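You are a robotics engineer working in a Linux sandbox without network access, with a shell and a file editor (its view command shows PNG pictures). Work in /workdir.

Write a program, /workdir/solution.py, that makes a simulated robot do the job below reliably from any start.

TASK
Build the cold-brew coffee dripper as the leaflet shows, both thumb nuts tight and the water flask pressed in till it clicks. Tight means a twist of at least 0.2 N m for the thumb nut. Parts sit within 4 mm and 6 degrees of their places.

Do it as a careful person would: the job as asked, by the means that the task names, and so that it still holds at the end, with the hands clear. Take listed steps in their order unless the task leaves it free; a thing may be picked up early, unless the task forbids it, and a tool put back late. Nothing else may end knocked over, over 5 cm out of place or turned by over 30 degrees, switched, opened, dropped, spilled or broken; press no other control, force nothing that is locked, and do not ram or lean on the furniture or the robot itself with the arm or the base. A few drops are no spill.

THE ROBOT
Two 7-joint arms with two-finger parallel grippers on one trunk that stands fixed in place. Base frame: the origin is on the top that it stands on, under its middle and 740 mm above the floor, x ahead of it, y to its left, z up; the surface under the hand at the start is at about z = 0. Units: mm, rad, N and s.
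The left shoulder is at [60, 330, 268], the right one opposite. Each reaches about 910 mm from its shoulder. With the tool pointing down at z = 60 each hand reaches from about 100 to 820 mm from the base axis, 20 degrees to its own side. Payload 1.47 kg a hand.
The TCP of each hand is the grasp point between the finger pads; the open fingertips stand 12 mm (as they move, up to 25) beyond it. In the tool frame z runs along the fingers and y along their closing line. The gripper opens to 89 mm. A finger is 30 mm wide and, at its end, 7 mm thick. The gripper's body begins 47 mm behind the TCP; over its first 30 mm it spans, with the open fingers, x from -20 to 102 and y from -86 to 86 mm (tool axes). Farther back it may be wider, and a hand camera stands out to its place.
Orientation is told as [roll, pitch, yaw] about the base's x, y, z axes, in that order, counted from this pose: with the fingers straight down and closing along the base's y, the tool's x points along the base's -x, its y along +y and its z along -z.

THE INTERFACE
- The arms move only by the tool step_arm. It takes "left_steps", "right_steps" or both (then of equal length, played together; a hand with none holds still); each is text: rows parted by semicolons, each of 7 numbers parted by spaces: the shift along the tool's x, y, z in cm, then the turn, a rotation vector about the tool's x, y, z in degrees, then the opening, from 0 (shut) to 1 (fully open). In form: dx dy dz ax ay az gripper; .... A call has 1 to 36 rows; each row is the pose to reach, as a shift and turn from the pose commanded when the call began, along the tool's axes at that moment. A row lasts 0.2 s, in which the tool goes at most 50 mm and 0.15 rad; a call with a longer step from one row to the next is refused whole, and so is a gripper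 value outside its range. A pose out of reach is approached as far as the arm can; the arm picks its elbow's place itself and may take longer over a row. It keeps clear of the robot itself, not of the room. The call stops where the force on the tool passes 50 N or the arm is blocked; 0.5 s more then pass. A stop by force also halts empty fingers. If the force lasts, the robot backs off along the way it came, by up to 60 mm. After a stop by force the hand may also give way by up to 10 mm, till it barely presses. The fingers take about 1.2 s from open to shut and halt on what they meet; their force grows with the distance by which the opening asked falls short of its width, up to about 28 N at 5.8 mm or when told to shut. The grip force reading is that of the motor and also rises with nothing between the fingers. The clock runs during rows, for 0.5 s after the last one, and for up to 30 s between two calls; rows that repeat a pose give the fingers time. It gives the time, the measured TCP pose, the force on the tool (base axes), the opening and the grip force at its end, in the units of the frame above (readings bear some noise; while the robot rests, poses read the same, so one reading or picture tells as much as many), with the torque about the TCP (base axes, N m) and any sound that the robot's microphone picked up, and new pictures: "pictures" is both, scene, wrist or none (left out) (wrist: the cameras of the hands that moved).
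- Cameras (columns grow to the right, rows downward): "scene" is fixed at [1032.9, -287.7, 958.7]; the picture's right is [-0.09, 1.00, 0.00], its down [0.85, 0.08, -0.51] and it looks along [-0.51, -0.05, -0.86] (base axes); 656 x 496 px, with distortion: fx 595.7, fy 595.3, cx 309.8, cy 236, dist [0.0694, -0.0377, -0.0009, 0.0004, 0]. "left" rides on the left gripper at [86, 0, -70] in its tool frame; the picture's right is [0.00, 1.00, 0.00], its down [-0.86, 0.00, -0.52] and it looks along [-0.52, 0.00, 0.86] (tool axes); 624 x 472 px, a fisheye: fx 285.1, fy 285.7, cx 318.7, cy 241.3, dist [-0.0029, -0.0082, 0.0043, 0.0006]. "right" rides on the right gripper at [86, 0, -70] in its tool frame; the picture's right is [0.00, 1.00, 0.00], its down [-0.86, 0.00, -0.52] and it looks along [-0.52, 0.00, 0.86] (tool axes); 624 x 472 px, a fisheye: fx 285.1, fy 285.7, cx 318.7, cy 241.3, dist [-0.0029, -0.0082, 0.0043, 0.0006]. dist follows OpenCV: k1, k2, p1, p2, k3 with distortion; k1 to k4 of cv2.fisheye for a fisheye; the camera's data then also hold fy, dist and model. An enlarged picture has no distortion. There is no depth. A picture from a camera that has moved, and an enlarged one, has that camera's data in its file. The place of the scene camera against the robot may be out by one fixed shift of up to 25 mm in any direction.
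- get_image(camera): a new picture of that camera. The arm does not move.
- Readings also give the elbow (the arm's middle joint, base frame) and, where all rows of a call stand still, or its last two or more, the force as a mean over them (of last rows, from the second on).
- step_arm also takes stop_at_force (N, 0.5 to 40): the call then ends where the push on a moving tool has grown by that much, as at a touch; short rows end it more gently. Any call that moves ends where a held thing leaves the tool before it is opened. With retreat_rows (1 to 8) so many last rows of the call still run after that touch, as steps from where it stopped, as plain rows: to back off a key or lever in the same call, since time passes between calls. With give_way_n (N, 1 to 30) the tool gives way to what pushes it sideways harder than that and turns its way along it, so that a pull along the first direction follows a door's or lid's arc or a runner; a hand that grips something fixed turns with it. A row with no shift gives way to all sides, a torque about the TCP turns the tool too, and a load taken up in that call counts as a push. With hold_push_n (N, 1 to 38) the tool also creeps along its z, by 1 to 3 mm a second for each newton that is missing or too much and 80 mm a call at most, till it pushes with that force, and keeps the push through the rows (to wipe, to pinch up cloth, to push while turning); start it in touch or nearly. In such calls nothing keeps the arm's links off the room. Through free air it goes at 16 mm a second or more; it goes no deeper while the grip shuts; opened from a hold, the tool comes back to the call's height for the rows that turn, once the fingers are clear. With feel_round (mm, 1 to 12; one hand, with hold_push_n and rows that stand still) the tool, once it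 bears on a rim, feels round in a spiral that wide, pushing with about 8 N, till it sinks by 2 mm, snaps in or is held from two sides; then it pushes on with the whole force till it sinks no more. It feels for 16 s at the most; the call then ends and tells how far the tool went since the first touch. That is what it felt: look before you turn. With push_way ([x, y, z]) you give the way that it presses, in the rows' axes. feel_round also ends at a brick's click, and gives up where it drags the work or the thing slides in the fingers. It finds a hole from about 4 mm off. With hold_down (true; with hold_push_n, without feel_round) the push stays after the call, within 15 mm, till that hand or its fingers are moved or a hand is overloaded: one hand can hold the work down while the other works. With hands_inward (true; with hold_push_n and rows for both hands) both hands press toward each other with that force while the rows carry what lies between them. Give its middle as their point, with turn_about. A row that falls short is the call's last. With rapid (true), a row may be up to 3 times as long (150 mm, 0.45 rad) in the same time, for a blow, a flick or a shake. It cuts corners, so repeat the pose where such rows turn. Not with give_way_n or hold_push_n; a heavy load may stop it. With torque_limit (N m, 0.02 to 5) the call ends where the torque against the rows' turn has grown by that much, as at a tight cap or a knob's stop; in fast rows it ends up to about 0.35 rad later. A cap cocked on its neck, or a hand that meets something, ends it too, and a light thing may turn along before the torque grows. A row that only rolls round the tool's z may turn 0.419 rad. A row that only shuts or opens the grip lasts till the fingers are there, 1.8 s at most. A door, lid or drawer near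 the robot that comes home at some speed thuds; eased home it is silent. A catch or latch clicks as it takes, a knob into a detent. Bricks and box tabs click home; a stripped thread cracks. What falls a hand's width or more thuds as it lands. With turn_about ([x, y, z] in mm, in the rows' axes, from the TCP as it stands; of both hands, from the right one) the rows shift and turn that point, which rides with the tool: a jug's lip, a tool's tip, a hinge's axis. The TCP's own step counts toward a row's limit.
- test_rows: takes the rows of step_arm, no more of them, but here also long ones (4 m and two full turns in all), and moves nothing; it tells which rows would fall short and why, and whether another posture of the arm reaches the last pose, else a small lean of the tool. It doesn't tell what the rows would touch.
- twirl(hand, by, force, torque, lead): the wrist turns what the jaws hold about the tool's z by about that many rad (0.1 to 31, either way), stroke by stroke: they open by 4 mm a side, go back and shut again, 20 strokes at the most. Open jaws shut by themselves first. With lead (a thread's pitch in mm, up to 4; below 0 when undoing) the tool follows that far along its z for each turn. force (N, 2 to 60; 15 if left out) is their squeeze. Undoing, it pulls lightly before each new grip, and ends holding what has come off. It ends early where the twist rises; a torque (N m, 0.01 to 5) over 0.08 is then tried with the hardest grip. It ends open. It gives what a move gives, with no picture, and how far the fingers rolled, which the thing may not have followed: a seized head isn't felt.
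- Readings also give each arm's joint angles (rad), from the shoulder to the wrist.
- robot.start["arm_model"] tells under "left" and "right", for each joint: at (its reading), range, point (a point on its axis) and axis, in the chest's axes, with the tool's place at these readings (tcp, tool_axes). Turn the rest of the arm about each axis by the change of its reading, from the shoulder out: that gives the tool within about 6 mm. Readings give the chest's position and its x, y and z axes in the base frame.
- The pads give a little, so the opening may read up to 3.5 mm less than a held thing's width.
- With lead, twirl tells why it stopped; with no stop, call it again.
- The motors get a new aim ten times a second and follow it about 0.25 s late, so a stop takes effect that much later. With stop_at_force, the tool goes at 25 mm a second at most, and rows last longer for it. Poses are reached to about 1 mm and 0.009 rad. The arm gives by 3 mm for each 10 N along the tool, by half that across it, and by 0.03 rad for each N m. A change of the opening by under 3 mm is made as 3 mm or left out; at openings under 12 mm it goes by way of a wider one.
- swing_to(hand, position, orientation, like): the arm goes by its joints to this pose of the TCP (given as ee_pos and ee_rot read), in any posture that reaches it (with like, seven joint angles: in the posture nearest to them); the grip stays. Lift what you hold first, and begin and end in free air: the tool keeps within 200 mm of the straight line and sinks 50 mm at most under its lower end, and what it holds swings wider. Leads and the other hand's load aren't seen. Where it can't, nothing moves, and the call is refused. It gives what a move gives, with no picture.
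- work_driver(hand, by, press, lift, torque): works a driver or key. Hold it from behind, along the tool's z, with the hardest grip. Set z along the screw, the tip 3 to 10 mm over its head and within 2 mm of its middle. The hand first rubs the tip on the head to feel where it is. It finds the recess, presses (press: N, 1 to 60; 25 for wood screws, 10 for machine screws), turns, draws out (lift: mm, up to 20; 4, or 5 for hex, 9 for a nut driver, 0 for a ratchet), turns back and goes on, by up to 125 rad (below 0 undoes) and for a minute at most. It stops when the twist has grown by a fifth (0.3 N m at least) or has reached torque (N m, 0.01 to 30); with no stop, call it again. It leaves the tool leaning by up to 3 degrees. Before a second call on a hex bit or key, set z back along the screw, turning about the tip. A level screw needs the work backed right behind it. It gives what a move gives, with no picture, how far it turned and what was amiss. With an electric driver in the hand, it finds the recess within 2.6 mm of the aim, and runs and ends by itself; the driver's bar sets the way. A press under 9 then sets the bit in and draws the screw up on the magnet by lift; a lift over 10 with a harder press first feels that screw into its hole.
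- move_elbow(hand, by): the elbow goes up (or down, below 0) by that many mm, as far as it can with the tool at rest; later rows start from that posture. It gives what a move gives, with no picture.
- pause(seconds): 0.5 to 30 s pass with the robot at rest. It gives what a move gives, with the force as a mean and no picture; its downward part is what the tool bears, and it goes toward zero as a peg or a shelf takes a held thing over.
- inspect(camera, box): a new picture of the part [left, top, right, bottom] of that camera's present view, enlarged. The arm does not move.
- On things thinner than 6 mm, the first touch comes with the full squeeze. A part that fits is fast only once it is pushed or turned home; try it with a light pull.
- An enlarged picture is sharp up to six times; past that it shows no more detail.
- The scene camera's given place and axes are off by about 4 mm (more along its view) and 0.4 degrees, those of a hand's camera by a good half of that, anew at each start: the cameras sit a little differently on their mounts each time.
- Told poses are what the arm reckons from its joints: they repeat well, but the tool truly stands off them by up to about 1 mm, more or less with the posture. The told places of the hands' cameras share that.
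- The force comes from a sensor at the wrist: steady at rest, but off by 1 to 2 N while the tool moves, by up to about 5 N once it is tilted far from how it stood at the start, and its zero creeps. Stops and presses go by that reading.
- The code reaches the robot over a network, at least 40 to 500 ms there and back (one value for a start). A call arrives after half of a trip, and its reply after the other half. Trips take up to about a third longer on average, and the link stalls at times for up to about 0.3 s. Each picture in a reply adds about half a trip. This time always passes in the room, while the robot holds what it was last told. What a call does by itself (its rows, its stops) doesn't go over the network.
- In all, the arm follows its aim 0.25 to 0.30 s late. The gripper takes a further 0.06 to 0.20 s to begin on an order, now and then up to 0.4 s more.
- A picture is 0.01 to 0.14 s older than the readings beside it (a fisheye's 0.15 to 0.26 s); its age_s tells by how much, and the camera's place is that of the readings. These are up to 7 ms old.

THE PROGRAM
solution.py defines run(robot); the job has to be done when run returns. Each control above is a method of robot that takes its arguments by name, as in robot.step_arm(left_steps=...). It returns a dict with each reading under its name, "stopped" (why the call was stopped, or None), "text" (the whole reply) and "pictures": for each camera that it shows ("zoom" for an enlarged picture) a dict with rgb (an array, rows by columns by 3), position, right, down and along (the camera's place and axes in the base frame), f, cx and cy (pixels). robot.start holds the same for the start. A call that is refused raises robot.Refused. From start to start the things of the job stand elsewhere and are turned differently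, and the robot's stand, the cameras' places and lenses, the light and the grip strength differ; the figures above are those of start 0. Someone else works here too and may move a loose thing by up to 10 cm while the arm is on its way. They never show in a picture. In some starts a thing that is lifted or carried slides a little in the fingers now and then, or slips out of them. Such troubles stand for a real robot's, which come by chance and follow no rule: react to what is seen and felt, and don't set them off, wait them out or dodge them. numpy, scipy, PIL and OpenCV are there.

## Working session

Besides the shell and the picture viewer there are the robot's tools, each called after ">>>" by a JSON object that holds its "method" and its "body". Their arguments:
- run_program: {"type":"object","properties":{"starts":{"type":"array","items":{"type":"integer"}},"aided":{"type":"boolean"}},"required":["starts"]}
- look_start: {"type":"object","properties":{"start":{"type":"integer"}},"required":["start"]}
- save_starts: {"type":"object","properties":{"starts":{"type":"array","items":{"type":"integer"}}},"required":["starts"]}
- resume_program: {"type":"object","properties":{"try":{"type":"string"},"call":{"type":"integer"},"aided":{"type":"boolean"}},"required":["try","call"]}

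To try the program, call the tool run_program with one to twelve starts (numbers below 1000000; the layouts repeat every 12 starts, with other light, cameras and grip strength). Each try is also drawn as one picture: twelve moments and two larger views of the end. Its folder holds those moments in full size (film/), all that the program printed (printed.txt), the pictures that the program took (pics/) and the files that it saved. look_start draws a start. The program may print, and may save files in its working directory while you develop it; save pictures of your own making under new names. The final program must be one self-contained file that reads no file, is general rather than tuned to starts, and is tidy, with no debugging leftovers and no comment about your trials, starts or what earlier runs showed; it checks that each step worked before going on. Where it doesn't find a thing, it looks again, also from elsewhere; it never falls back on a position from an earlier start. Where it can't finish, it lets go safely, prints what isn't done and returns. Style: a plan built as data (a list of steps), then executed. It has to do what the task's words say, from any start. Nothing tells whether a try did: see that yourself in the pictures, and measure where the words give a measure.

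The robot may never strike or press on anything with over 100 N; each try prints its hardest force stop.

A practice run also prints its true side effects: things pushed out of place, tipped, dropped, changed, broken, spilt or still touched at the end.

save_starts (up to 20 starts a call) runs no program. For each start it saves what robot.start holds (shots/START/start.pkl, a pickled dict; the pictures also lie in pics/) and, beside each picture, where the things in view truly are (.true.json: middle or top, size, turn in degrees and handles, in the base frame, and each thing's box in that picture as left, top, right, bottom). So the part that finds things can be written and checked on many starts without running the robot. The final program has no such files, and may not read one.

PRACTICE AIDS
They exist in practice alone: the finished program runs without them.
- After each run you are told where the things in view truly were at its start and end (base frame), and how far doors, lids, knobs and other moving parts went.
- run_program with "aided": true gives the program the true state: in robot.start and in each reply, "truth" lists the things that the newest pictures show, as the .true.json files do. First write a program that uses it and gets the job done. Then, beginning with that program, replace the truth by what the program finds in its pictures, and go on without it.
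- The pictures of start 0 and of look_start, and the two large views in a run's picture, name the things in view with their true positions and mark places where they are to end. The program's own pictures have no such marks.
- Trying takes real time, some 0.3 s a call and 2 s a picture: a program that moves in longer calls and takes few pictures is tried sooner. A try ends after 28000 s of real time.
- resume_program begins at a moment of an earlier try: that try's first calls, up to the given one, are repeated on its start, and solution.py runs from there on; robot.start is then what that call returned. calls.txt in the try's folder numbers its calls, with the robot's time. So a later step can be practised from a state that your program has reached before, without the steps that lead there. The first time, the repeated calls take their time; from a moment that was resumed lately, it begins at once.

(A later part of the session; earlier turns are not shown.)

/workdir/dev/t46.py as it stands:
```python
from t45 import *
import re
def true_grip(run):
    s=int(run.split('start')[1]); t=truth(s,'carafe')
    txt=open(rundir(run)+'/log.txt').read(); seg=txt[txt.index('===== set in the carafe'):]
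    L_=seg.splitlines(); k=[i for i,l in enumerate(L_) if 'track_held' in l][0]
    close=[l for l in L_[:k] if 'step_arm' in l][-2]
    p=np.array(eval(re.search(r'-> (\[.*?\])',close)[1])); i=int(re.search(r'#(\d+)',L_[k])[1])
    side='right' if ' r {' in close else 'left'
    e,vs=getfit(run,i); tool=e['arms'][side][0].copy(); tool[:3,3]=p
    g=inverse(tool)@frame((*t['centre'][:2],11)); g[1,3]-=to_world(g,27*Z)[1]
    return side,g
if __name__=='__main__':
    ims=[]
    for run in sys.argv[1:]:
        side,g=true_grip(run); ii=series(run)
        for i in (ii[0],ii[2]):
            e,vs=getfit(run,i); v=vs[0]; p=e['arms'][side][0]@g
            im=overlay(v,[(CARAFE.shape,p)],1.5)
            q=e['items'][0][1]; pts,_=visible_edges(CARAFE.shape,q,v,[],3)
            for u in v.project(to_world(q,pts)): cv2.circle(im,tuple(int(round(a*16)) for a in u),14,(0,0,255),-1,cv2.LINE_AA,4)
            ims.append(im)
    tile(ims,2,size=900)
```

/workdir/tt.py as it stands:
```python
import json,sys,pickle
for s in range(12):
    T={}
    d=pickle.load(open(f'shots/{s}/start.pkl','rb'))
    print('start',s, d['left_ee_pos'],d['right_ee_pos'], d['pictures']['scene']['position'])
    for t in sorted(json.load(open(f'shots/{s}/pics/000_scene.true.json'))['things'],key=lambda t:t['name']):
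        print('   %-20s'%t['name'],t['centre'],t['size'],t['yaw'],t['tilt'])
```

```bash
cd /workdir; cat src/60_rig.py src/90_plan.py; cat dev/fv.py; cat dev/log.py; cat build.sh final.sh
```

```text
# ---------------------------------------------------------------- the robot


class Setback(Exception):
    """Something did not go as planned."""
    weight = 1      # how many attempts it uses up


class Lost(Setback):
    """A whole search didn't bring a thing to light."""
    weight = 7


class Knock(Setback):
    """A swinging arm met something."""


class NoWay(Setback):
    """An arm can't get to where it should."""


class Astray(Setback):
    """A thing isn't where it was thought to be."""

    def __init__(self, body, message):
        super().__init__(f"the {body.kind.name} {message}")
        self.body = body


class Arm:
    """The readings of one arm, and what its hand holds."""

    def __init__(self, side, start):
        self.side, self.reluctance = side, 0.9 * SIDES.index(side)
        self.held = self.grip = None        # a body, and its pose in the tool frame
        self.calibrated = False
        self.dead_ends = 0                  # how often in a row no way was found for it
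        self.trail = collections.deque(maxlen=10)       # the latest postures that it has swung through
        self.note(start)
        self.opening = self.gap
        options = postures(side, frame(PARKED[side], spin(2, np.pi / 2) @ POINTING_DOWN))
        self.rest = options[np.argmin(strain(side, options))]
        self.mount = inverse(self.pose) @ told_pose(start["pictures"][side])

    def note(self, reply):
        position, angles, self.joints, self.gap, self.force, self.torque = (
            np.array(reply[f"{self.side}_{name}"], float)[()]
            for name in ("ee_pos", "ee_rot", "joint angles", "finger_gap", "contact_force", "torque"))
        self.pose = frame(position, Rotation.from_euler("xyz", angles).as_matrix() @ POINTING_DOWN)
        if self.held:
            self.held.pose = self.pose @ self.grip

    def hold(self, body, pose):
        self.held, self.grip, body.pose = body, inverse(self.pose) @ pose, pose

    def rows(self, poses):
        lines = []
        for pose in poses:
            change = inverse(self.pose) @ pose
            row = [*change[:3, 3] / 10, *np.degrees(turn_vector(change[:3, :3])), min(1, self.opening / FULL_GAP)]
            lines.append(" ".join(f"{value:.4f}" for value in row))
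        return {f"{self.side}_steps": "; ".join(lines)}


class Rig:
    """The robot's controls and cameras."""

    def __init__(self, robot, bodies):
        self.robot, self.lenses = robot, robot.start["pictures"]
        self.arms = {side: Arm(side, robot.start) for side in SIDES}
        self.planner = Planner(bodies, self.arms)
        self.corrections = {camera: np.eye(4) for camera in self.lenses}
        self.greys = dict.fromkeys(self.lenses, USUAL_GREY)
        self.settled, self.sounds = True, ""

    def call(self, control, **arguments):
        reply = getattr(self.robot, control)(**arguments)
        for arm in self.arms.values():
            arm.note(reply)
        self.settled = control == "pause"
        self.sounds += " ".join(line for line in reply["text"].splitlines() if line.startswith("heard"))
        LOG.call(control, arguments, reply)  #DEV
        for arm in self.arms.values():
            if arm.held and arm.gap < arm.held.kind.grip[2] - 5:
                body, arm.held = arm.held, None
                raise Astray(body, "slipped out of the fingers")
        return reply

    def settle(self):
        if not self.settled:
            self.call("pause", seconds=0.5)

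    def step(self, arm, poses, **options):
        """Takes the tool through poses; gives the last reply."""
        for first in range(0, len(poses), 36):
            reply = self.call("step_arm", **arm.rows(poses[first:first + 36]), **options)
            if reply["stopped"]:
                break
        return reply

    def glide(self, arm, pose, pace=20.0, **options):
        """Moves the tool straight to a pose, by pace mm a row; raises a setback if it doesn't get there."""
        for _ in range(2):
            stopped = self.step(arm, straight(arm.pose, pose, pace), **options)["stopped"]
            if apart(arm.pose, pose)[0] < 3:
                return
            if stopped:
                break
        raise Setback(f"the {arm.side} hand was held up")

    def open(self, arm, gap):
        arm.opening = gap
        self.step(arm, [arm.pose])

    def withdraw(self, arm, gap=None):
        """Takes a hand straight out from among things, and then sets its opening if a gap is given."""
        poses = self.planner.retreat(arm, gap or arm.gap)
        if len(poses):
            self.step(arm, poses, stop_at_force=20)
        if gap and abs(gap - arm.gap) > 2:
            self.open(arm, gap)

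    def hop(self, arm, joints):
        """Swings an arm to a posture by the robot's own way; tells whether it got there."""
        pose = tool_pose(arm.side, joints)
        angles = Rotation.from_matrix(pose[:3, :3] @ POINTING_DOWN).as_euler("xyz")
        try:
            reply = self.call("swing_to", hand=arm.side, position=pose[:3, 3].tolist(), orientation=angles.tolist(),
                              like=joints.tolist())
        except self.robot.Refused:
            LOG.say("REFUSED", traceback.format_exc().splitlines()[-1], arm.joints, joints)  #DEV
            return False
        if reply["stopped"]:
            raise Knock(f"the {arm.side} arm was stopped ({reply['stopped']})")
        droop(arm.side, joints) > DROOPY and LOG.say("DROOP", droop(arm.side, joints))  #DEV
        np.abs(arm.joints - joints).max() > 0.3 and LOG.say("POSTURE", arm.joints, joints)  #DEV
        return np.abs(arm.joints - joints).max() < 0.6

    def swing(self, arm, goal):
        """Takes an arm to a posture, round what is in the way; the other arm is parked first."""
        if goal is not arm.rest:
            self.park(self.arms[OTHER[arm.side]])
        for bend, direct in ((1, True), (0.25, True), (0.5, False), (0.5, False)):
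            route = self.planner.route(arm, goal, direct, max(7, ROOMY - 3 - 4 * arm.dead_ends))
            if not route:
                break
            arm.trail.extend([arm.joints, *route[:-1]])
            if all(self.hop(arm, joints) for start, end in zip([arm.joints, *route], route)
                   for joints in legs(arm, start, end, bend)):
                arm.dead_ends = 0
                return
        arm.dead_ends += 1
        LOG.say("NOWAY", repr(arm.joints), repr(goal))  #DEV
        self.planner.barred.append((arm.side, tool_pose(arm.side, goal)))
        raise NoWay(f"the {arm.side} arm finds no way")

    def park(self, arm):
        if apart(arm.pose, tool_pose(arm.side, arm.rest))[0] > 10:
            self.swing(arm, arm.rest)

    def view(self, camera, picture):
        blinds = [(body.shape, body.pose, 3.0) for body in ROBOT]
        for arm in self.arms.values():
            if arm.side == camera:
                blinds.append((hand(arm.gap).shape, arm.pose, 1.2))
            else:
                blinds.append((Shape(Balls(*whole_arm(arm.side, arm.joints))), np.eye(4), 15.0))
        pose = told_pose(picture)
        if camera in self.arms:
            pose[:3, 3] = to_world(self.arms[camera].pose, self.arms[camera].mount[:3, 3])
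        v = View(picture, pose @ self.corrections[camera], blinds, self.greys[camera]); v.cam = camera; v.arms = {s: (a.pose, a.joints, a.gap) for s, a in self.arms.items()}; LOG.n += picture is not self.lenses[camera]; return v  #DEV
        return View(picture, pose @ self.corrections[camera], blinds, self.greys[camera])

    def picture(self, camera):
        self.settle()
        return self.view(camera, self.robot.get_image(camera=camera)["pictures"][camera])

    def prospect(self, camera):
        """A view without a new picture, to tell where things would show in one."""
        lens = self.lenses[camera]
        view = self.view(camera, lens)
        if camera in self.arms:
            view.camera = self.arms[camera].pose @ self.arms[camera].mount @ self.corrections[camera]
        return view

    def close_up(self, camera, points):
        """A picture that is enlarged to show some points."""
        self.settle()
        view = self.prospect(camera)
        pixels = view.project(points)
        pixels = pixels[view.contains(pixels, 0)]
        if not len(pixels):
            return self.picture(camera)
        size = np.array(view.rgb.shape[1::-1])
        half = np.minimum(np.maximum(np.ptp(pixels, axis=0) / 2 + 6, 40), (size - 2) / 2)
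        if half.max() > 215:
            return self.picture(camera)
        middle = np.clip((pixels.min(0) + pixels.max(0)) / 2, half, size - 1 - half)
        box = np.concatenate([middle - half, middle + half]).round().astype(int).tolist()
        return self.view(camera, self.robot.inspect(camera=camera, box=box)["pictures"]["zoom"])


# ---------------------------------------------------------------- the plan

POSTS = ("first post", "second post")
PLAN = [
    Survey((NARROW_SHELF, WIDE_SHELF, POST, POST, FLASK, LID, GLASS, CARAFE, VALVE, NUT, NUT, SIEVE)),
    Fit("first post", POST, ("plinth",), (SPAN, 0, 8), entry=26, gate=26),
    Fit("second post", POST, ("plinth",), (-SPAN, 0, 8), entry=26, gate=26),
    Fit("carafe", CARAFE, ("plinth",), (0, 0, 34), entry=4, gate=4),
    Fit("wide shelf", WIDE_SHELF, POSTS, (0, 0, 121.9), entry=124, gate=100),
    Fit("grounds glass", GLASS, ("wide shelf",), (0, 0, -12), entry=22, gate=22),
    Fit("sieve", SIEVE, ("grounds glass",), (0, 0, 45.1), entry=25, gate=25),
    Fit("narrow shelf", NARROW_SHELF, POSTS, (0, 0, 221.9), entry=24, gate=24),
    Fit("first nut", NUT, POSTS[:1], (0, 0, 232), entry=14, gate=14, rest=9),
    Tighten("first nut", 0.3, "tighten the first nut"),
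    Fit("second nut", NUT, POSTS[1:], (0, 0, 232), entry=14, gate=14, rest=9),
    Tighten("second nut", 0.3, "tighten the second nut"),
    Tighten("first nut", 0.3, "make sure that the first nut is still tight"),
    Fit("valve", VALVE, ("narrow shelf",), (0, 0, -18), entry=28, gate=19),
    Fit("flask", FLASK, ("valve",), (0, 0, 32), entry=14, gate=14, rest=1.5),
    Press("flask", (22, 32, 40, 50), "press the flask in"),
    Fit("lid", LID, ("flask",), (0, 0, 78), entry=7, gate=7),
]


def run(robot):
    builder = Builder(robot, PLAN)
    LOG.rig = builder.rig  #DEV
    left = builder.carry_out()
    LOG.save()  #DEV
    print("Not done: " + "; ".join(step.title for step in left) if left else "The dripper is built.")
"""fv.py run cols idx... : overlay logged fits"""
from sv import *
BYNAME={k.name:k for k in globals().values() if isinstance(k,Kind)}
def mkview(w,arms=None):
    pic=dict(rgb=cv2.imdecode(w['png'],1),f=w['f'][0],fy=w['f'][1],cx=w['c'][0],cy=w['c'][1],model=w['model'],dist=w['dist'])
    blinds=[(b.shape,b.pose,3.0) for b in ROBOT]
    for s,(pose,q,gap) in (w.get('arms') or arms).items():
        blinds.append((hand(gap).shape,pose,1.2) if np.linalg.norm(pose[:3,3]-w['camera'][:3,3])<130 else (Shape(Balls(*whole_arm(s,q))),np.eye(4),15.))
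    v=View(pic,w['camera'],blinds,w['grey']); v.cam=w.get('cam'); return v
def rundir(run): return glob.glob(f'/workdir/runs/{run}*')[0] if 'start' not in run else f'/workdir/runs/{run}'
def getfit(run,i,F={}):
    if run not in F: F[run]=L(rundir(run)+'/fits.pkl')
    e=F[run][i]
    return e,[mkview(w,e['arms']) for w in e['views']]
def overlay(v,items,spacing=2.5):
    im=np.clip(v.rgb*1.3,0,255).astype('u1')
    for k,(s,p) in enumerate(items):
        pts,_=visible_edges(s,p,v,[(a,b,.5) for j,(a,b) in enumerate(items) if j!=k],spacing)
        for u in v.project(to_world(p,pts)): cv2.circle(im,tuple(int(round(a*16)) for a in u),14,[(255,0,0),(0,255,0),(0,255,255),(255,0,255)][k%4],-1,cv2.LINE_AA,4)
    return im
if __name__=='__main__':
    ims=[]; run=sys.argv[1]
    for i in sys.argv[3:]:
        if ':' in i: run,i=i.split(':')
        e,vs=getfit(run,int(i))
        for v in vs[:2]:
            im=overlay(v,[(BYNAME[n].shape,p) for n,p,*_ in e['items']])
            cv2.putText(im,f"{i} {e['tag']} "+' '.join('%.2f'%a for a in e['ag']),(4,20),0,.7,(255,255,0),2,cv2.LINE_AA); ims.append(im)
    tile(ims,int(sys.argv[2]),size=min(624,1800//int(sys.argv[2])))
import pickle,time as _time,traceback,sys
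np.set_printoptions(precision=2,suppress=True,linewidth=200)
class Log:
    def __init__(s): s.fits=[]; s.lines=[]; s.n=0; s.t=0; s.vs={}; s.rig=None; s.hush=False
    def call(s,control,args,reply):
        s.n+=1; s.t=reply['time']
        side=args.get('hand') or ('left' if 'left_steps' in args else 'right')
        if control!='pause': s.lines.append(f"   [{s.n}] t{s.t:.0f} {control} {side[0]} { {k:(v if k[-5:]!='steps' else v.count(';')+1) for k,v in args.items() if k not in ('hand','like','position','orientation','push_way')} } -> {reply[side+'_ee_pos']} F{reply[side+'_contact_force']} g{reply[side+'_finger_gap']} {(reply['stopped'] or '').split('; the commanded')[0]} {[l for l in reply['text'].splitlines() if not l.startswith(('left','right','time','chest','stopped','fingers r')) or l.startswith('fingers r')] or ''}")
    def pic(s): s.n+=1
    def say(s,*a):
        s.lines.append(' '.join(('%.2f'%x if isinstance(x,(float,np.floating)) else str(x)) for x in a).replace('np.float64','').replace('array','').replace('\n',' '))
    def keep(s,items,play): s.items,s.play=items,play
    def pack(s,v):
        if not hasattr(v,'packed'): v.packed=cv2.imencode('.jpg',v.rgb,[1,96])[1]
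        return dict(png=v.packed,f=v.focal,c=v.centre,model=v.model,dist=v.dist,camera=v.camera,grey=v.grey,arms=getattr(v,'arms',None),cam=getattr(v,'cam',None))
    def views(s,tag,views):
        if s.rig: s.vs.setdefault(tag,[]).append(dict(views=[s.pack(v) for v in views],bodies=[(b.kind.name,b.pose) for b in s.rig.planner.bodies]))
    def fit(s,views,ag):
        if not s.rig or s.hush: return
        f=sys._getframe(1); tag=f.f_code.co_name
        while tag in ('best_fit','measure'): f=f.f_back; tag=f.f_code.co_name
        names={id(k.shape):k.name for k in globals().values() if isinstance(k,Kind)}
        b=s.items[0][1]; b=b.rides_on or b
        s.say(f'  fit#{len(s.fits)}',tag,names.get(id(s.items[0][0])),f'| {ag:.2f} p{s.play} {b.departure[:3].round(1)} {np.degrees(b.departure[3:]).round(1)}')
        s.fits.append(dict(tag=tag,views=[s.pack(v) for v in views],
            items=[(names.get(id(sh)),b.pose,b.prior@inverse(b.pivot),b.stiffness,b.pivot) for sh,b in s.items],ag=[ag],arms={k:(a.pose,a.joints,a.gap) for k,a in s.rig.arms.items()},bodies=[(b.kind.name,b.pose) for b in s.rig.planner.bodies]))
    def save(s):
        open('log.txt','w').write('\n'.join(s.lines)); pickle.dump(s.fits,open('fits.pkl','wb')); pickle.dump(s.vs,open('views.pkl','wb'))
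LOG=Log()
#!/bin/sh
# build.sh [extra files appended]
cd /workdir; cat src/*.py "$@" > solution.py; python3 -c "import ast;ast.parse(open('solution.py').read())" && wc -l solution.py
#!/bin/sh
cd /workdir; cat src/*.py | grep -v '#DEV$' > solution.py; python3 -c "import ast;ast.parse(open('solution.py').read())" && wc -l solution.py; awk 'length>120{print FILENAME": "FNR": "length}' solution.py; grep -n "LOG\|traceback" solution.py
```

```bash
cd /workdir; cat src/70_scout.py; cat src/20_parts.py
```

```text
# ---------------------------------------------------------------- looking

SURE = 0.5          # share of a part's edges that agree where it truly is
CERTAIN = 0.65      # share that another thing doesn't reach
LIKELY = 0.33       # merit of a match that is worth a closer look
PLAYS = (1.2, 3, 7, 3, 3, 7, 7)                 # how far (mm) a thing is taken to be off, fit after fit
TIPS = (0, 0.3, -0.3, 0.6, -0.6, 0.9, -0.9)     # how far (rad) a part is taken to have tipped between the pads


def with_axis_across(grip, kind):
    """A grip as flat pads leave it: the part's axis midway between them, a flat side on each."""
    middle = Z * np.mean(kind.grip[:2])
    axes = turn_onto(grip[:3, 2], unit(grip[:3, 2] * [1, 0, 1])) @ grip[:3, :3]
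    if kind.folds == 4:
        axes = axes @ spin(2, -wrap(4 * np.arctan2(axes[1, 0], axes[1, 1])) / 4)
    return frame(to_world(grip, middle) * [1, 0, 1] - axes @ middle, axes)


def grip_belief(arm, play, tip):
    """Where a held part may be, if it has tipped (rad) about the closing line and can have slid by play (mm)."""
    kind, closing = arm.held.kind, unit(arm.grip[1, :3] * [1, 1, 0])
    pivot = frame(Z * np.mean(kind.grip[:2]), np.array([np.cross(closing, Z), closing, Z]).T)
    return Belief(arm.held.pose @ pivot @ frame(axes=spin(1, tip)) @ inverse(pivot), (play, 0.5, play),
                  (0.012, play / 30, play / 30 if kind.folds == 2 else 0.012), pivot)


def loose_belief(kind, pose, play, rise):
    """Where a part at rest may be, if it can be off by play sideways and by rise upwards (mm)."""
    return Belief(pose, (play, play, rise), (rise / 30, rise / 30, play / 30), frame(kind.shape.middle, pose[:3, :3].T))


def flat_belief(pose, play):
    return Belief(pose, (play, play, 1), (0.003, 0.003, play / 150))


def yaw_of(direction):
    return np.arctan2(direction[1], direction[0])


def levelled(pose):
    return frame(pose[:3, 3], spin(2, yaw_of(pose[:3, 0])))


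def leaning_through(pose, hole, clearance=1.0):
    """A post's pose, leant no more than it takes for the post to pass through a hole."""
    hole = to_local(pose, hole)
    excess = max(0, 1 - clearance / (np.hypot(*hole[:2]) + 1e-9))
    return pose @ frame(axes=turn_onto(Z, hole * [excess, excess, 1]))


def distinctness(kind, pose, views):
    """How well a part's edges show in some views: less for glass, and for a nut from the side of its collar."""
    facing = [max(0, pose[:3, 2] @ unit(pose[:3, 3] - view.eye)) for view in views if kind is NUT]
    return kind.clarity / (1 + 0.2 * np.mean(facing or 0))


def around(body, margin):
    """Points that enclose a body with a margin."""
    skin = body.shape.skin(body.shape.reach / 8)
    return to_world(body.pose, skin + margin * unit(skin - body.shape.middle))


class Scout:
    """Keeps track of things that are near where they are thought to be."""

    def __init__(self, rig):
        self.rig, self.planner, self.bodies, self.one = rig, rig.planner, rig.planner.bodies, rig.planner.one

    def dripper(self):
        return [body for body in self.bodies if body.home is not None]

    def blinds(self, *ignored):
        return as_blinds([body for body in self.bodies if body not in ignored and body.kind not in (TABLE, BOARD)])

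    def aim(self, arm, point, distance, rise, bearing, ignored=()):
        """Aims an empty hand's camera at a point, from a direction in degrees; tells whether it could."""
        self.rig.withdraw(arm, FULL_GAP)
        joints = self.planner.vantage(arm, point, distance, np.radians(rise), np.radians(bearing), ignored)
        if joints is None:
            return False
        try:
            self.rig.swing(arm, joints)
        except NoWay:
            return False
        return True

    def lookout(self, point, distance, rise, bearing, ignored=()):
        """Aims the camera of whichever empty hand can at a point; gives that arm, or None."""
        for arm in self.rig.arms.values():
            if arm.held or not arm.calibrated and self.planner.vantage(
                    arm, point, distance, np.radians(rise), np.radians(bearing), ignored) is None:
                continue
            self.prepare(arm)
            if self.aim(arm, point, distance, rise, bearing, ignored):
                return arm
        return None

    def calibrate(self, arm, play):
        """Finds how a hand's camera truly sits, from views of the plinth, which may be off by play (mm)."""
        plinth, views = self.one(PLINTH), []
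        for rise, bearing in ((80, 180), (55, 225), (55, 135), (55, 45), (55, -45)):
            if self.aim(arm, plinth.middle, max(290, self.height() + 120), rise, bearing, self.dripper()):
                views.append(self.rig.close_up(arm.side, around(plinth, play)))
        belief, correction = flat_belief(plinth.pose, play), Belief(np.eye(4), 3, 0.007)
        agreement = fit([(plinth.shape, belief)], views, self.blinds(plinth), (2 * play, 7, 5, 3, 2, 1.2, 0.8, 0.6),
                        [0.3] * len(views), correction)
        LOG.keep([(plinth.shape, belief)], play); LOG.fit(views, agreement); LOG.say("cal", correction.departure, belief.pose[:3, 3])  #DEV
        if agreement < CERTAIN:
            raise Astray(plinth, "isn't where it seemed")
        self.rig.corrections[arm.side] = self.rig.corrections[arm.side] @ correction.pose
        self.move_dripper(belief.pose)
        arm.calibrated = True

    def tune(self, camera, views):
        """Takes the tone of the board as a camera's grey."""
        grid = list(itertools.product(range(-360, 361, 15), range(-160, 161, 15), [BOARD_TOP]))
        points = to_world(self.one(BOARD).pose, grid)
        samples = [view.sample(tones(view, 0.8), view.project(points[view.shows(points)])) for view in views]
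        self.rig.greys[camera] = np.median(np.vstack(samples), 0)
        for view in views:
            view.grey = self.rig.greys[camera]
        colour_map.cache_clear()

    def prepare(self, arm):
        if not arm.calibrated:
            self.calibrate(arm, 2)
            self.tune(arm.side, [self.rig.picture(arm.side)])

    def height(self):
        return max(to_world(part.pose, part.shape.corners)[:, 2].max() for part in self.dripper())

    def move_dripper(self, pose):
        for part in self.dripper():
            part.pose = levelled(pose) @ part.home

    def measure(self, body, views, poses, plays):
        """How well a part agrees with the views, and where, when it is fitted from the best of some first poses."""
        finds = []
        for k, start in enumerate(poses):
            def items(play):
                return [(body.shape, loose_belief(body.kind, start, play, play if len(views) > 1 else 0.8))]

            agreement, (pose,) = best_fit(items, views, self.blinds(body), (3,) if k else plays)
            doubt = unrest(body.kind, pose, self.planner.things(body)) * (len(views) > 1) + 0.03 * bool(k)
            finds.append((agreement / distinctness(body.kind, pose, views) - doubt, pose))
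            LOG.hush = True  #DEV
        LOG.hush = False; len(poses) > 1 and LOG.say("   alikes", np.array([m for m, p in finds]))  #DEV
        return max(finds, key=merit_of)

    def track(self, view, body):
        """Measures a part that isn't held; tells whether it was seen."""
        poses = [body.pose, *(look_alikes(POST, body.pose) if body.kind is POST else ())]
        merit, pose = self.measure(body, [view], poses, PLAYS)
        if merit > SURE:
            body.pose = pose
        return merit > SURE

    def track_held(self, view, arm):
        """Measures how a part lies in the hand; tells whether it was seen."""
        body, finds = arm.held, []
        for tip in TIPS:
            agreement, (pose,) = best_fit(lambda play: [(body.shape, grip_belief(arm, play, tip))], [view],
                                          self.blinds(body), (3, 7) if tip else (0.3, *PLAYS, 12, 12, 12))
            finds.append((agreement / body.kind.clarity - 0.08 * bool(tip), pose))
            if finds[-1][0] > 0.75:
                break
        merit, pose = max(finds, key=merit_of)
        if merit > SURE:
            arm.hold(body, pose)
        return merit > SURE

    def track_dripper(self, views, near, plays=PLAYS):
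        """Measures the dripper near a point: it may sway as a whole, and each part in its play."""
        parts = self.dripper()

        def items(play):
            motion = Belief(np.eye(4), play, play / 250, frame(near))
            return [(part.shape, Belief(part.pose, *(np.multiply(own, min(1, play)) for own in part.kind.play),
                                        rides_on=motion)) for part in parts]

        agreement, poses = best_fit(items, views, self.blinds(*parts), plays)
        if agreement > SURE:
            for part, pose in zip(parts, poses):
                part.pose = pose
            for post, shelf in itertools.product(parts, parts):
                if post.kind is POST and shelf.kind is NARROW_SHELF:
                    post.pose = leaning_through(post.pose, to_world(shelf.pose, post.home[:3, 3] * X))
        return agreement > SURE

    def close_views(self, body):
        """Enlarged views of a part from unlike sides."""
        middle, views = body.middle, []
        facing = np.degrees(yaw_of(SHOULDER["right"] - middle))
        for rise, bearing in ((50, 55), (50, -55), (50, 180), (85, 0)):
            arm = self.lookout(middle, 170 + body.shape.reach, rise, facing + bearing, [body])
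            if arm:
                views.append(self.rig.close_up(arm.side, around(body, 18)))
                if angle_between(views[0].eye - middle, views[-1].eye - middle) > 0.6:
                    break
        return views

    def examine(self, body):
        """Looks closely whether a loose part is about where it seems, and puts its pose right; gives the views."""
        for _ in range(2):
            views, middle = self.close_views(body), body.middle
            merit, pose = self.measure(body, views, [body.pose, *look_alikes(body.kind, body.pose)], (3,))
            if merit < 0.82:
                other = recognise(body.kind, views, middle, [known for known in self.bodies if known is not body])[1]
                if other is not None:
                    merit, pose = max((merit, pose), self.measure(body, views, [other], (3,)), key=merit_of)
            if merit > SURE:
                body.pose = pose
            if np.linalg.norm(body.middle - middle) < 15:
                break
        return views if merit > CERTAIN else []


class Searcher(Scout):
    """Finds things whose place isn't known."""

    def find_plinth(self, views, known, spots):
        poll = Poll(views, self.one(BOARD).pose, (480, 280), [], heights=(25, 45))
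        merit, pose = max([(0, None), *(recognise(PLINTH, views, spot, known)
                                        for spot in [*spots, *poll.spots(PLINTH, known, 3)])], key=merit_of)
        LOG.say("plinth", merit, pose)  #DEV
        return pose if merit > SURE else None

    def overview(self):
        """Finds the board, the leaflet and the plinth from high above."""
        for control in (self.rig.withdraw, self.rig.park):
            for side in SIDES[::-1]:
                control(self.rig.arms[side])
        arm, scene, fresh = self.rig.arms["right"], self.rig.picture("scene"), []
        for reach, bearings in ((420, (-45, 5, 55)), (620, (65, 25, -15))):
            fresh += [self.rig.picture(arm.side) for bearing in bearings
                      if self.aim(arm, SHOULDER[arm.side] * [1, 1, 0] + reach * heading(np.radians(bearing)),
                                  520, 75, bearing + 180)]
            LOG.views("over", [scene, *fresh])  #DEV
            poll = Poll([scene, *fresh], frame((400, 0, 0)), (600, 950), [], 12, np.arange(BOARD_TOP, 300, 36))
            self.bodies[1:] = [Body(BOARD, poll.sheet(BOARD)[1])]
            self.tune("scene", [scene])
            self.tune(arm.side, fresh)
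            merit, pose = poll.sheet(LEAFLET)
            self.bodies.append(Body(LEAFLET, pose))
            LOG.say("sheets", merit, *[(b.kind.name, b.pose[:3, 3], round(np.degrees(yaw_of(b.pose[:3, 0])))) for b in self.bodies[1:]])  #DEV
            pose = self.find_plinth(fresh, self.bodies, [])
            if merit > 0.4 and pose is not None:
                self.bodies.append(Body(PLINTH, pose, np.eye(4)))
                return
        raise Setback("the board, the plinth and the leaflet weren't all found")

    def tour(self, stations, distance=320):
        """Wide views of (point, rise, bearing) stations."""
        arms = (self.lookout(point, distance, rise, bearing, self.bodies) for point, rise, bearing in stations)
        return [self.rig.picture(arm.side) for arm in arms if arm]

    def rounds(self):
        """Stations from which the whole board shows, and others that show it and the table round it differently."""
        board = self.one(BOARD).pose
        yaw = np.degrees(yaw_of(board[:3, 0]))
        return [[(to_world(board, (u, v, 20)), rise, yaw + bearing) for v, rise, bearing in sides for u in spots]
                for spots, sides in (((-280, -90, 100, 290), ((-70, 80, 90), (70, 55, -90), (0, 55, 90))),
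                                     ((-330, -110, 110, 330), ((-170, 60, 0), (170, 60, 180), (0, 45, 45))),
                                     ((-420, -140, 140, 420), ((-230, 80, -90), (230, 80, 90), (0, 70, -135))))]

    def settle_board(self, views):
        """Puts the board, the table and the leaflet right, and adds the board's fixtures."""
        for body in (self.one(BOARD), self.one(LEAFLET)):
            belief = flat_belief(body.pose, 15)
            fit([(body.shape, belief)], views, self.blinds(body), (30, 20, 12, 8, 5, 3))
            LOG.say(body.kind.name, belief.pose[:3, 3], np.degrees(np.arctan2(belief.pose[1, 0], belief.pose[0, 0])))  #DEV
            body.pose = levelled(belief.pose)
        pose = self.one(TABLE).pose = self.one(BOARD).pose
        pose[2, 3] = self.one(PLINTH).pose[2, 3] - BOARD_TOP
        self.bodies.append(Body(FIXTURES, max(
            (pose, pose @ frame(axes=spin(2, np.pi))),
            key=lambda pose: fit([(FIXTURES.shape, flat_belief(pose, 1))], views, self.blinds(), (3, 2, 1.5)))))

    def confirm(self, kind, poses):
        """Adds a part at the first of the poses where a close look shows one; tells whether it did."""
        for pose in poses:
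            body, found = Body(kind, pose), False
            self.bodies.append(body)
            try:
                found = self.examine(body)
            finally:
                if not found:
                    self.bodies.remove(body)
            if found:
                return True
        return False

    def gather(self, kinds, views, poll, doubt=0):
        """Adds the parts of these kinds that show in the views; gives the kinds that don't.

        With more doubt, more and poorer matches are looked at.
        """
        LOG.views("tour", views)  #DEV
        missing = []
        for kind in kinds:
            finds = []
            for spot in poll.spots(kind, self.bodies, 5 + 2 * doubt):
                finds.append(recognise(kind, views, spot, self.bodies))
                if finds[-1][0] > 0.9 * kind.clarity:
                    break
            finds.sort(key=merit_of, reverse=True)
            LOG.say("gather", kind.name, *[(round(m, 2), Body(kind, p).middle.round()) for m, p in finds if p is not None])  #DEV
            if not self.confirm(kind, [pose for merit, pose in finds[:3 + doubt] if merit > LIKELY / (1 + doubt)]):
                missing.append(kind)
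        return missing

    def search(self, kinds, views):
        """Tours the table round after round till parts of all these kinds are found."""
        for doubt, stations in enumerate(self.rounds()):
            views = views + self.tour(stations)
            if not any(body.kind is FIXTURES for body in self.bodies):
                self.settle_board(views)
            poll = Poll(views, self.one(BOARD).pose, (560, 380), [self.one(LEAFLET)])
            kinds = self.gather(kinds, views, poll, doubt)
            if not kinds:
                return
        raise Lost("can't find the " + ", the ".join(kind.name for kind in kinds))

    def survey(self, kinds):
        """Finds all that stands on the table."""
        self.bodies[:] = [Body(TABLE, frame())]
        with self.planner.shunning(HAZE, frame()):
            self.overview()
        self.planner.shunned[1:] = [Body(BEYOND, self.one(BOARD).pose)]
        with self.planner.shunning(CROWD, self.one(BOARD).pose):
            self.calibrate(self.rig.arms["right"], 6)
            self.search(kinds, [])

    def seek(self, kind, poses, near):
        """Finds a part that has gone astray: at one of some poses, else near a point, else anywhere."""
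        with self.planner.shunning(CROWD, self.one(BOARD).pose):
            if not self.confirm(kind, poses):
                views = self.tour([(near * [1, 1, 0] + 20 * Z, 55, bearing) for bearing in (45, 135, 225, 315)])
                poll = Poll(views, frame(near * [1, 1, 0]), (150, 150), [self.one(LEAFLET)],
                            heights=np.arange(10, self.height() + 50, 16))
                if self.gather([kind], views, poll):
                    self.search([kind], views)

    def seek_dripper(self):
        """Finds the dripper again, which may have been moved."""
        plinth, height = self.one(PLINTH), self.height()
        with self.planner.shunning(HAZE, frame(Z * (height - HAZE.shape.box[1, 2]))):
            views = self.tour([(plinth.middle, 60, bearing) for bearing in (45, 135, 225, 315)], height + 220)
        pose = self.find_plinth(views, [body for body in self.bodies if body.home is None], [plinth.middle])
        if pose is None:
            raise Lost("can't find the plinth")
        self.move_dripper(pose @ frame(axes=spin(2, np.pi * (pose[:3, 0] @ plinth.pose[:3, 0] < 0))))
        self.calibrate(next(arm for arm in self.rig.arms.values() if not arm.held), 4)


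# ---------------------------------------------------------------- the kit (mm; z is up in the finished dripper)


@dataclass(eq=False)
class Kind:
    name: str
    shape: Shape
    colour: str = ""
    folds: int = 0          # equal turns about z; 0 for a round part
    grip: tuple = ()        # lowest z, highest z and width of the stretch that the pads take
    leans: tuple = (0, -15, 15, -30, 30, -45, 45, -60, 60, -75, -90, 90, -135, 135)    # degrees from the tool to -z
    play: tuple = ((0.4, 0.4, 0.3), (0.003, 0.003, 0.004))     # how far (mm, rad) it may stand off its place
    stands: bool = True     # whether it stays upright on a flat top
    clarity: float = 1.0    # how well its edges show; less for glass


def turned(profile, plain=(), rounded=()):
    return Shape(Lathe(profile, plain=plain, rounded=rounded))


def block(length, width, x, y, bottom, top):
    return Slab([rectangle(length, width, x, y)], bottom, top)


def ring(inner, outer, bottom, top, centre=(0, 0)):
    return Lathe([(inner, bottom), (outer, bottom), (outer, top), (inner, top)], centre)


SPAN = 75.1
BOARD_TOP = 11.0
SOCKETS = [rectangle(16.8, 16.8, x) for x in (SPAN, -SPAN)]

PLINTH = Kind("plinth", Shape(Slab([rectangle(210, 110, corner=12.5), *SOCKETS], 2, 34), ring(30.15, 34, 34, 38.1)),
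              "walnut", 2, play=(1e-3, 1e-5))
POST = Kind("post", Shape(block(16, 16, 0, 0, 0, 122), block(12, 12, 0, 0, 122, 222),
                          Lathe([(0, 222), (3.7, 222), (3.7, 245), (2.7, 246), (0, 246)], plain=(1, 2))),
            "beech", 4, (62, 121, 16), (-45, -55, -65, -90, 75, 90), (0.3, (0.006, 0.006, 0.02)), False)
WIDE_SHELF = Kind("wide shelf", Shape(Slab([shelf_outline(190, 34, 8.5, 37), circle(23.3),
                                            rectangle(13, 13, SPAN), rectangle(13, 13, -SPAN)], 0.3, 10)),
                  "walnut", 2, (0, 10, 74), (0,))
NARROW_SHELF = Kind("narrow shelf", Shape(Slab([shelf_outline(190, 34, 8.5, 27), circle(13.4),
                                                circle(4.5, SPAN), circle(4.5, -SPAN)], 0.3, 10)),
                    "walnut", 2, (0, 10, 54), (0,))
CARAFE = Kind("carafe", turned([(0, 0), (26, 0), (29, 3), (29, 53), (23, 68.5), (25, 78.4), (23, 78.4), (21, 68.5),
                                (27, 53), (27, 4), (0, 4)], plain=(4, 6, 7, 8, 9), rounded=(2, 3)),
              "green", 0, (3, 51, 58), clarity=0.8)
GLASS = Kind("grounds glass", turned([(0, 0), (21.3, 0), (22.5, 1.4), (22.5, 22), (27.5, 22), (27.5, 70), (25, 70),
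                                      (25, 45.1), (0, 45.1)], plain=(1,)),
             "coffee", 0, (22, 70, 55), clarity=0.85)
SIEVE = Kind("sieve", turned([(0, 0), (22.9, 0), (22.9, 2.7), (22.1, 3.1), (3, 3.1), (3, 24), (8, 24), (8, 39),
                              (7, 40), (0, 40)], plain=(2,)),
             "steel", 0, (24, 39, 16))
NUT = Kind("thumb nut", turned([(4.25, 0), (9, 0), (9, 4), (13.6, 4), (13.6, 16), (4.25, 16)]),
           "brass", 0, (4, 16, 27), (0, -20, 20, -40, 40, -62, 62, -90, 90, -118, 118, 180))
VALVE = Kind("valve", turned([(0, 0), (1.4, 0), (3, 9), (12.7, 9), (12.7, 28), (20.75, 28), (20.75, 46), (16.3, 46),
                              (15.4, 45), (15.4, 32), (0, 32)], plain=(2, 9)),
             "brass", 0, (28, 46, 41.5), stands=False)
FLASK = Kind("flask", turned([(0, 0), (14.2, 0), (15, 0.8), (15, 16.7), (29, 27.8), (29, 85), (26.5, 85), (26.5, 30),
                              (0, 30)], plain=(1, 7)),
             "blue", 0, (28, 85, 58), clarity=0.82)
LID = Kind("lid", turned([(0, 0), (25.8, 0), (25.8, 7), (29, 7), (29, 12), (28, 13), (7.9, 13), (10, 28), (8, 30),
                          (0, 30)], plain=(1, 2, 5)),
           "walnut", 0, (15, 29, 20))

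TALL_HOLDER, LOW_HOLDER = (300, -110), (300, -25)
TABLE = Kind("table", Shape(Ground()))
BOARD = Kind("parts board", Shape(block(740, 340, 0, 0, 0, BOARD_TOP)), "grey", 2)
FIXTURES = Kind("rails and holders",
                Shape(block(10, 115, -100, -92.5, BOARD_TOP, 19), block(10, 115, 60, -92.5, BOARD_TOP, 21),
                      block(180, 10, -255, 95, BOARD_TOP, 19), block(180, 10, -255, -15, BOARD_TOP, 19),
                      ring(13.4, 19, BOARD_TOP, 39, TALL_HOLDER), ring(15.8, 22, BOARD_TOP, 23, LOW_HOLDER)),
                "", 1)
LEAFLET = Kind("leaflet", Shape(Taper((0, -210, 210, -99, -93), (267, -210, 210, 37, 43)),
                                Taper((0, -210, 210, -97, 97), (6, -210, 210, -97, 97))), "paper", 1)
SHEETS = {BOARD: ((-370, -170, BOARD_TOP), (740, 0, 0), (0, 340, 0)),     # a corner and the sides of the big face
          LEAFLET: ((-210, -99, 0), (420, 0, 0), (0, 136, 267))}
MAST = Kind("mast", Shape(Lathe([(0, 0), (52, 0), (52, 55), (42, 75), (30, 100), (0, 100)]),
                          block(190, 56, -12, 0, 100, 130), Taper((130, -22, 20, -18, 18), (900, -140, 20, -18, 18))))
STAND = Kind("arm base", turned([(0, 0), (63, 0), (63, 12), (46, 12), (46, 320), (0, 320)]))

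BERTH = Kind("room round an arm's base that the robot keeps its hands out of",
             turned([(0, 0), (86, 0), (86, 92), (72, 118), (72, 320), (0, 320)]))
FENCE = Kind("room that the cameras don't search",
             Shape(Slab([rectangle(3000, 3000), rectangle(1600, 1580, 400)], 0, 900)))
BEYOND = Kind("room far from the board, where other furniture may stand",
              Shape(Slab([rectangle(3000, 3000), rectangle(1800, 1140)], 0, 190)))
HAZE = Kind("room that unseen things may take",
            Shape(Slab([rectangle(2400, 2400), circle(250, 60, y=330), circle(250, 60, y=-330)], 0, 290)))
CROWD = Kind("room that unseen parts may take", Shape(block(1000, 620, 0, 0, 0, 90)))


@dataclass(eq=False)
class Body:
    kind: Kind
    pose: np.ndarray
    home: np.ndarray = None     # its pose on the plinth, once it is part of the dripper

    @property
    def shape(self):
        return self.kind.shape

    @property
    def middle(self):
        return to_world(self.pose, self.shape.middle)

    @property
    def tilt(self):
        return angle_between(self.pose[:3, 2], Z)


def gaps(points, bodies, limit=28.0):
    """Distances from points to the nearest of the bodies; limit where that is farther."""
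    flat = points.reshape(-1, 3)
    least = np.full(len(flat), float(limit))
    low, high = flat.min(0), flat.max(0)
    for body in bodies:
        corners = to_world(body.pose, body.shape.corners)
        start, end = corners.min(0) - limit, corners.max(0) + limit
        if np.all(start < high) and np.all(end > low):
            near = np.flatnonzero(np.all((flat > start) & (flat < end), 1))
            least[near] = np.minimum(least[near], body.shape.distance(to_local(body.pose, flat[near])))
    return least.reshape(points.shape[:-1])
```

```bash
cd /workdir; ls runs/048_start191; cat runs/048_start191/printed.txt | head -60; sed -n 360,380p runs/048_start191/calls.txt | cut -c1-220; python3 tt.py 2>/dev/null | tail -22; cat dev/sv.py
```

```text
calls.txt
film
film.png
pics
printed.txt
solution.py
set in the wide shelf: the wide shelf slipped out of the fingers
set in the wide shelf: the wide shelf can't be gripped where it seems to be
set in the wide shelf: the grounds glass didn't stay where it was put
set in the wide shelf: the wide shelf can't be gripped where it seems to be
set in the wide shelf: the grounds glass didn't stay where it was put
set in the wide shelf: the wide shelf can't be gripped where it seems to be
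set in the wide shelf: the grounds glass didn't stay where it was put
set in the wide shelf: the grounds glass slipped out of the fingers
set in the wide shelf: the wide shelf can't be gripped where it seems to be
set in the wide shelf: the grounds glass didn't stay where it was put
set in the wide shelf: the grounds glass slipped out of the fingers
set in the wide shelf: the wide shelf can't be gripped where it seems to be
set in the wide shelf: the grounds glass slipped out of the fingers
set in the wide shelf: the wide shelf can't be gripped where it seems to be
set in the wide shelf: the grounds glass didn't stay where it was put
set in the wide shelf: the wide shelf can't be gripped where it seems to be
set in the wide shelf: the grounds glass didn't stay where it was put
set in the wide shelf: the wide shelf can't be gripped where it seems to be
set in the wide shelf: the grounds glass didn't stay where it was put
set in the wide shelf: the wide shelf can't be gripped where it seems to be
Not done: set in the wide shelf; set in the grounds glass; set in the sieve; set in the narrow shelf; set in the first nut; tighten the first nut; set in the second nut; tighten the second nut; make sure that the first nut is still tight; set in the valve; set in the flask; press the flask in; set in the lid
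360 682.3 s swing_to
361 683.6 s pause
362 683.9 s get_image
363 685.9 s swing_to
364 688.5 s swing_to
365 689.8 s pause
366 690.1 s get_image
367 693.5 s swing_to
368 695.0 s swing_to
369 696.2 s pause
370 696.5 s inspect
371 699.8 s swing_to
372 702.8 s swing_to
373 704.1 s pause
374 704.3 s inspect
375 735.9 s step_arm
376 738.6 s swing_to
377 739.8 s pause
378 740.1 s inspect
379 742.1 s step_arm
380 743.4 s pause
   stepped post         [438.0, -184.0, 27.0] [16.0, 16.0, 246.0] 58.0 90
   stepped post         [484.0, -138.0, 27.0] [16.0, 16.0, 246.0] 58.0 90
   thumb nut            [673.0, -348.0, 19.0] [27.0, 27.0, 16.0] -8.0 0
   thumb nut            [722.0, -411.0, 19.0] [27.0, 27.0, 16.0] 24.0 0
   water flask          [117.0, -101.0, 40.0] [58.0, 58.0, 85.0] 134.0 90
   wide shelf           [509.0, -396.0, 24.0] [190.0, 74.0, 10.0] -135.0 0
start 11 [462.9, -5.9, 278.5] [413.6, -458.3, 303.3] [1684.7 -305.7 1262.1]
   drip sieve           [368.0, 11.0, 31.0] [46.0, 46.0, 40.0] 165.0 0
   drip valve           [135.0, 67.0, 17.0] [42.0, 42.0, 46.0] 49.0 67
   dripper leaflet      [349.0, -678.0, 133.0] [420.0, 193.0, 265.0] 147.0 0
   dripper parts board  [396.0, -226.0, 20.0] [740.0, 340.0, 39.0] 135.0 0
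   dripper plinth       [354.0, -269.0, 30.0] [210.0, 110.0, 38.0] 135.0 0
   flask lid            [79.0, -106.0, 26.0] [58.0, 58.0, 30.0] -17.0 0
   grounds glass        [279.0, -110.0, 46.0] [55.0, 55.0, 70.0] -125.0 0
   narrow shelf         [587.0, -474.0, 24.0] [190.0, 54.0, 10.0] -135.0 0
   small carafe         [105.0, -212.0, 45.0] [58.0, 58.0, 79.0] 21.0 15
   stepped post         [438.0, -184.0, 27.0] [16.0, 16.0, 246.0] 56.0 90
   stepped post         [484.0, -138.0, 27.0] [16.0, 16.0, 246.0] 56.0 90
   thumb nut            [693.0, -492.0, 8.0] [27.0, 27.0, 16.0] -125.0 0
   thumb nut            [620.0, -567.0, 8.0] [27.0, 27.0, 16.0] -145.0 0
   water flask          [191.0, -309.0, 32.0] [58.0, 58.0, 85.0] -149.0 63
   wide shelf           [509.0, -396.0, 24.0] [190.0, 74.0, 10.0] -135.0 0
from v import *
def load(run):
    out=[]
    for e in L(f'/workdir/runs/{run}/survey.pkl'):
        pic=dict(rgb=cv2.imdecode(e['png'],1),f=e['f'][0],fy=e['f'][1],cx=e['c'][0],cy=e['c'][1],model=e['model'],dist=e['dist'])
        blinds=[(b.shape,b.pose,3.0) for b in ROBOT]
        for s,(pose,q,gap) in e['arms'].items():
            blinds.append((hand(gap).shape,pose,1.2) if s==e['cam'] else (Shape(Balls(*whole_arm(s,q))),np.eye(4),15.))
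        if e['cam']!='scene': e['camera'][:3,3]=to_world(e['arms'][e['cam']][0],(85.65,0,-70.3))
        v=View(pic,e['camera'],blinds,USUAL_GREY); v.tag=e['tag']; v.cam=e['cam']; out.append(v)
    return out
import json,time
RUNS={int(r.split('start')[1])%12:r.split('/')[-1] for r in glob.glob('/workdir/runs/009_*')+glob.glob('/workdir/runs/010_*')}
KINDS={'stepped post':POST,'small carafe':CARAFE,'wide shelf':WIDE_SHELF,'narrow shelf':NARROW_SHELF,'grounds glass':GLASS,'drip sieve':SIEVE,'drip valve':VALVE,'flask lid':LID,'thumb nut':NUT,'water flask':FLASK,'dripper plinth':PLINTH,'dripper leaflet':LEAFLET,'dripper parts board':BOARD}
BYNAME={k.name:k for k in [*KINDS.values(),FIXTURES]}
BP=frame((396,-226,0),spin(2,np.radians(135)))
def truth(s):
    out=[]
    for c in ('scene','left','right'):
        for t in json.load(open(f'/workdir/shots/{s}/pics/000_{c}.true.json'))['things']:
            if t['name'] in KINDS and not any(o['centre']==t['centre'] for o in out): out.append(t)
    return out
def calibrated(s):
    V=load(RUNS[s]); P=frame((354,-269,11),BP[:3,:3]); info={}
    for cam in ('right','left'):
        vs=[v for v in V if v.tag=='cal' and v.cam==cam]
        cor=Belief(np.eye(4),3,.007); b=Belief(P,(5,5,5),(.003,.003,.05)) if cam=='right' else Belief(P,1,.003)
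        a=fit([(PLINTH.shape,b)],vs,(),(7,5,3,2,1.2,.8,.6),[.3]*len(vs),cor)
        info[cam]=(a,b.pose,cor.departure)
        if cam=='right': P=b.pose
        for v in V:
            if v.cam==cam and v.tag!='cal': v.camera=v.camera@cor.pose
    return V,P,info
```

```bash
cd /workdir/dev; cat v.py | head -30; cat t47.py | head -60; cat fake.py | head -80
```

```text
import sys,glob,pickle
from PIL import Image, ImageDraw
exec(''.join(open(f).read() for f in sorted(glob.glob('/workdir/src/*.py'))))
np.set_printoptions(precision=3,suppress=True,linewidth=160)
def L(f): return pickle.load(open(f,'rb'))
def told(p): return frame(p['position'],Rotation.from_matrix(np.array([p['right'],p['down'],p['along']]).T).as_matrix())
def draw(view,bodies,spacing=1.5,scale=1,gain=1.3,others=()):
    im=np.clip(view.rgb*gain,0,255).astype('u1')
    if scale!=1: im=cv2.resize(im,None,fx=scale,fy=scale,interpolation=cv2.INTER_CUBIC)
    for k,(s,p) in enumerate(bodies):
        pts,_=visible_edges(s,p,view,others,spacing)
        for u in (view.project(to_world(p,pts))+.5)*scale-.5:
            cv2.circle(im,tuple(int(round(a*16)) for a in u),10,[(255,0,0),(0,255,0),(0,255,255),(255,0,255)][k%4],-1,cv2.LINE_AA,4)
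    return im
def tile(ims,cols,out='/workdir/pics/m.png',size=None):
    if size: ims=[cv2.resize(i,(size,int(size*i.shape[0]/i.shape[1])),interpolation=cv2.INTER_AREA) for i in ims]
    h=max(i.shape[0] for i in ims);w=max(i.shape[1] for i in ims)
    W=np.zeros((h*((len(ims)+cols-1)//cols),w*min(cols,len(ims)),3),'u1')
    for k,i in enumerate(ims): W[k//cols*h:k//cols*h+i.shape[0],k%cols*w:k%cols*w+i.shape[1]]=i
    Image.fromarray(W).save(out)
"""the carafe's outline, unrolled to (r,z) at the silhouette, averaged over pictures with a known pose"""
from t46 import *
def unroll(v,p):
    eye=to_local(p,v.eye); d=np.hypot(*eye[:2]); a=np.arctan2(eye[1],eye[0])
    r,z=np.meshgrid(np.arange(14,34,.1),np.arange(86,-6,-.1)); out=[]
    for sg in (1,-1):
        th=a+sg*np.arccos(r/d)
        P=to_world(p,np.stack([r*np.cos(th),r*np.sin(th),z],-1).reshape(-1,3)).reshape(*r.shape,3)
        im=v.sample(v.smooth(.8),v.project(P))
        g=np.sqrt((np.gradient(im,axis=0)**2+np.gradient(im,axis=1)**2).sum(-1)); out.append((v.sample(v.rgb,v.project(P)),g))
    return out
runs=[d.split('/')[-1] for d in sorted(glob.glob('/workdir/runs/0[23][0679]_start*')) if int(d.split('start')[1])%12 in (2,3,6,7,10) and int(d.split('/')[-1][:3])>25]
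acc=[];ims=[]
for run in runs:
    side,g=true_grip(run); ii=series(run)
    for i in (ii[0],ii[2],ii[3]):
        e,vs=getfit(run,i); v=vs[0]
        if v.model: continue
        o=unroll(v,e['arms'][side][0]@g); acc+=[x[1] for x in o]
        if i==ii[0] and len(ims)<8: ims+=[o[0][0][:,::-1],o[1][0]]
m=np.mean(np.minimum(acc,.05),0); m=(np.clip(m/.035,0,1)*255).astype('u1'); m=np.dstack([m]*3)
ims=[np.ascontiguousarray(x) for x in [m,*ims]]
for r,z in [(0,0),(27,0),(29,2),(29,51),(22,69),(24,77),(24,79),(22,79)]:
    for k,im in enumerate(ims):
        x=int((r-14)*10); cv2.circle(im,(199-x if k%2 else x,int((86-z)*10)),2,(255,0,0),-1)
from PIL import Image; Image.fromarray(np.hstack(ims)).save('../pics/m.png'); print(len(acc))
"""kinematic stand-in for the robot, to shake out code"""
from v import *
import json,time
class Fake:
    class Refused(Exception): pass
    def __init__(s,n):
        s.start=L(f'/workdir/shots/{n}/start.pkl'); s.start['truth']=json.load(open(f'/workdir/shots/{n}/pics/000_scene.true.json'))['things']
        s.r=dict(s.start); s.n=0
    def swing_to(s,hand,position,orientation,like):
        s.r[hand+'_ee_pos']=position; s.r[hand+'_ee_rot']=orientation; s.r[hand+'_joint angles']=like; s.n+=1; s.r['time']+=1; return s.r
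    def pause(s,seconds): return s.r
    def get_image(s,camera): return s.r
    def inspect(s,camera,box): return {'pictures':{'zoom':s.r['pictures'][camera]}}
    def step_arm(s,**k):
        side='left' if 'left_steps' in k else 'right'; row=np.array(k[side+'_steps'].split(';')[-1].split(),float)
        p=frame(s.r[side+'_ee_pos'],Rotation.from_euler('xyz',s.r[side+'_ee_rot']).as_matrix()@POINTING_DOWN); g=p@frame(row[:3]*10,turn(np.radians(row[3:6])))
        q=follow(side,np.array(s.r[side+'_joint angles']),straight(p,g))
        s.r[side+'_ee_pos']=g[:3,3]; s.r[side+'_ee_rot']=Rotation.from_matrix(g[:3,:3]@POINTING_DOWN).as_euler('xyz')
        if q is not None: s.r[side+'_joint angles']=q[-1]
        s.r[side+'_finger_gap']=row[6]*88.9; return s.r
    def twirl(s,**k): return s.r
```

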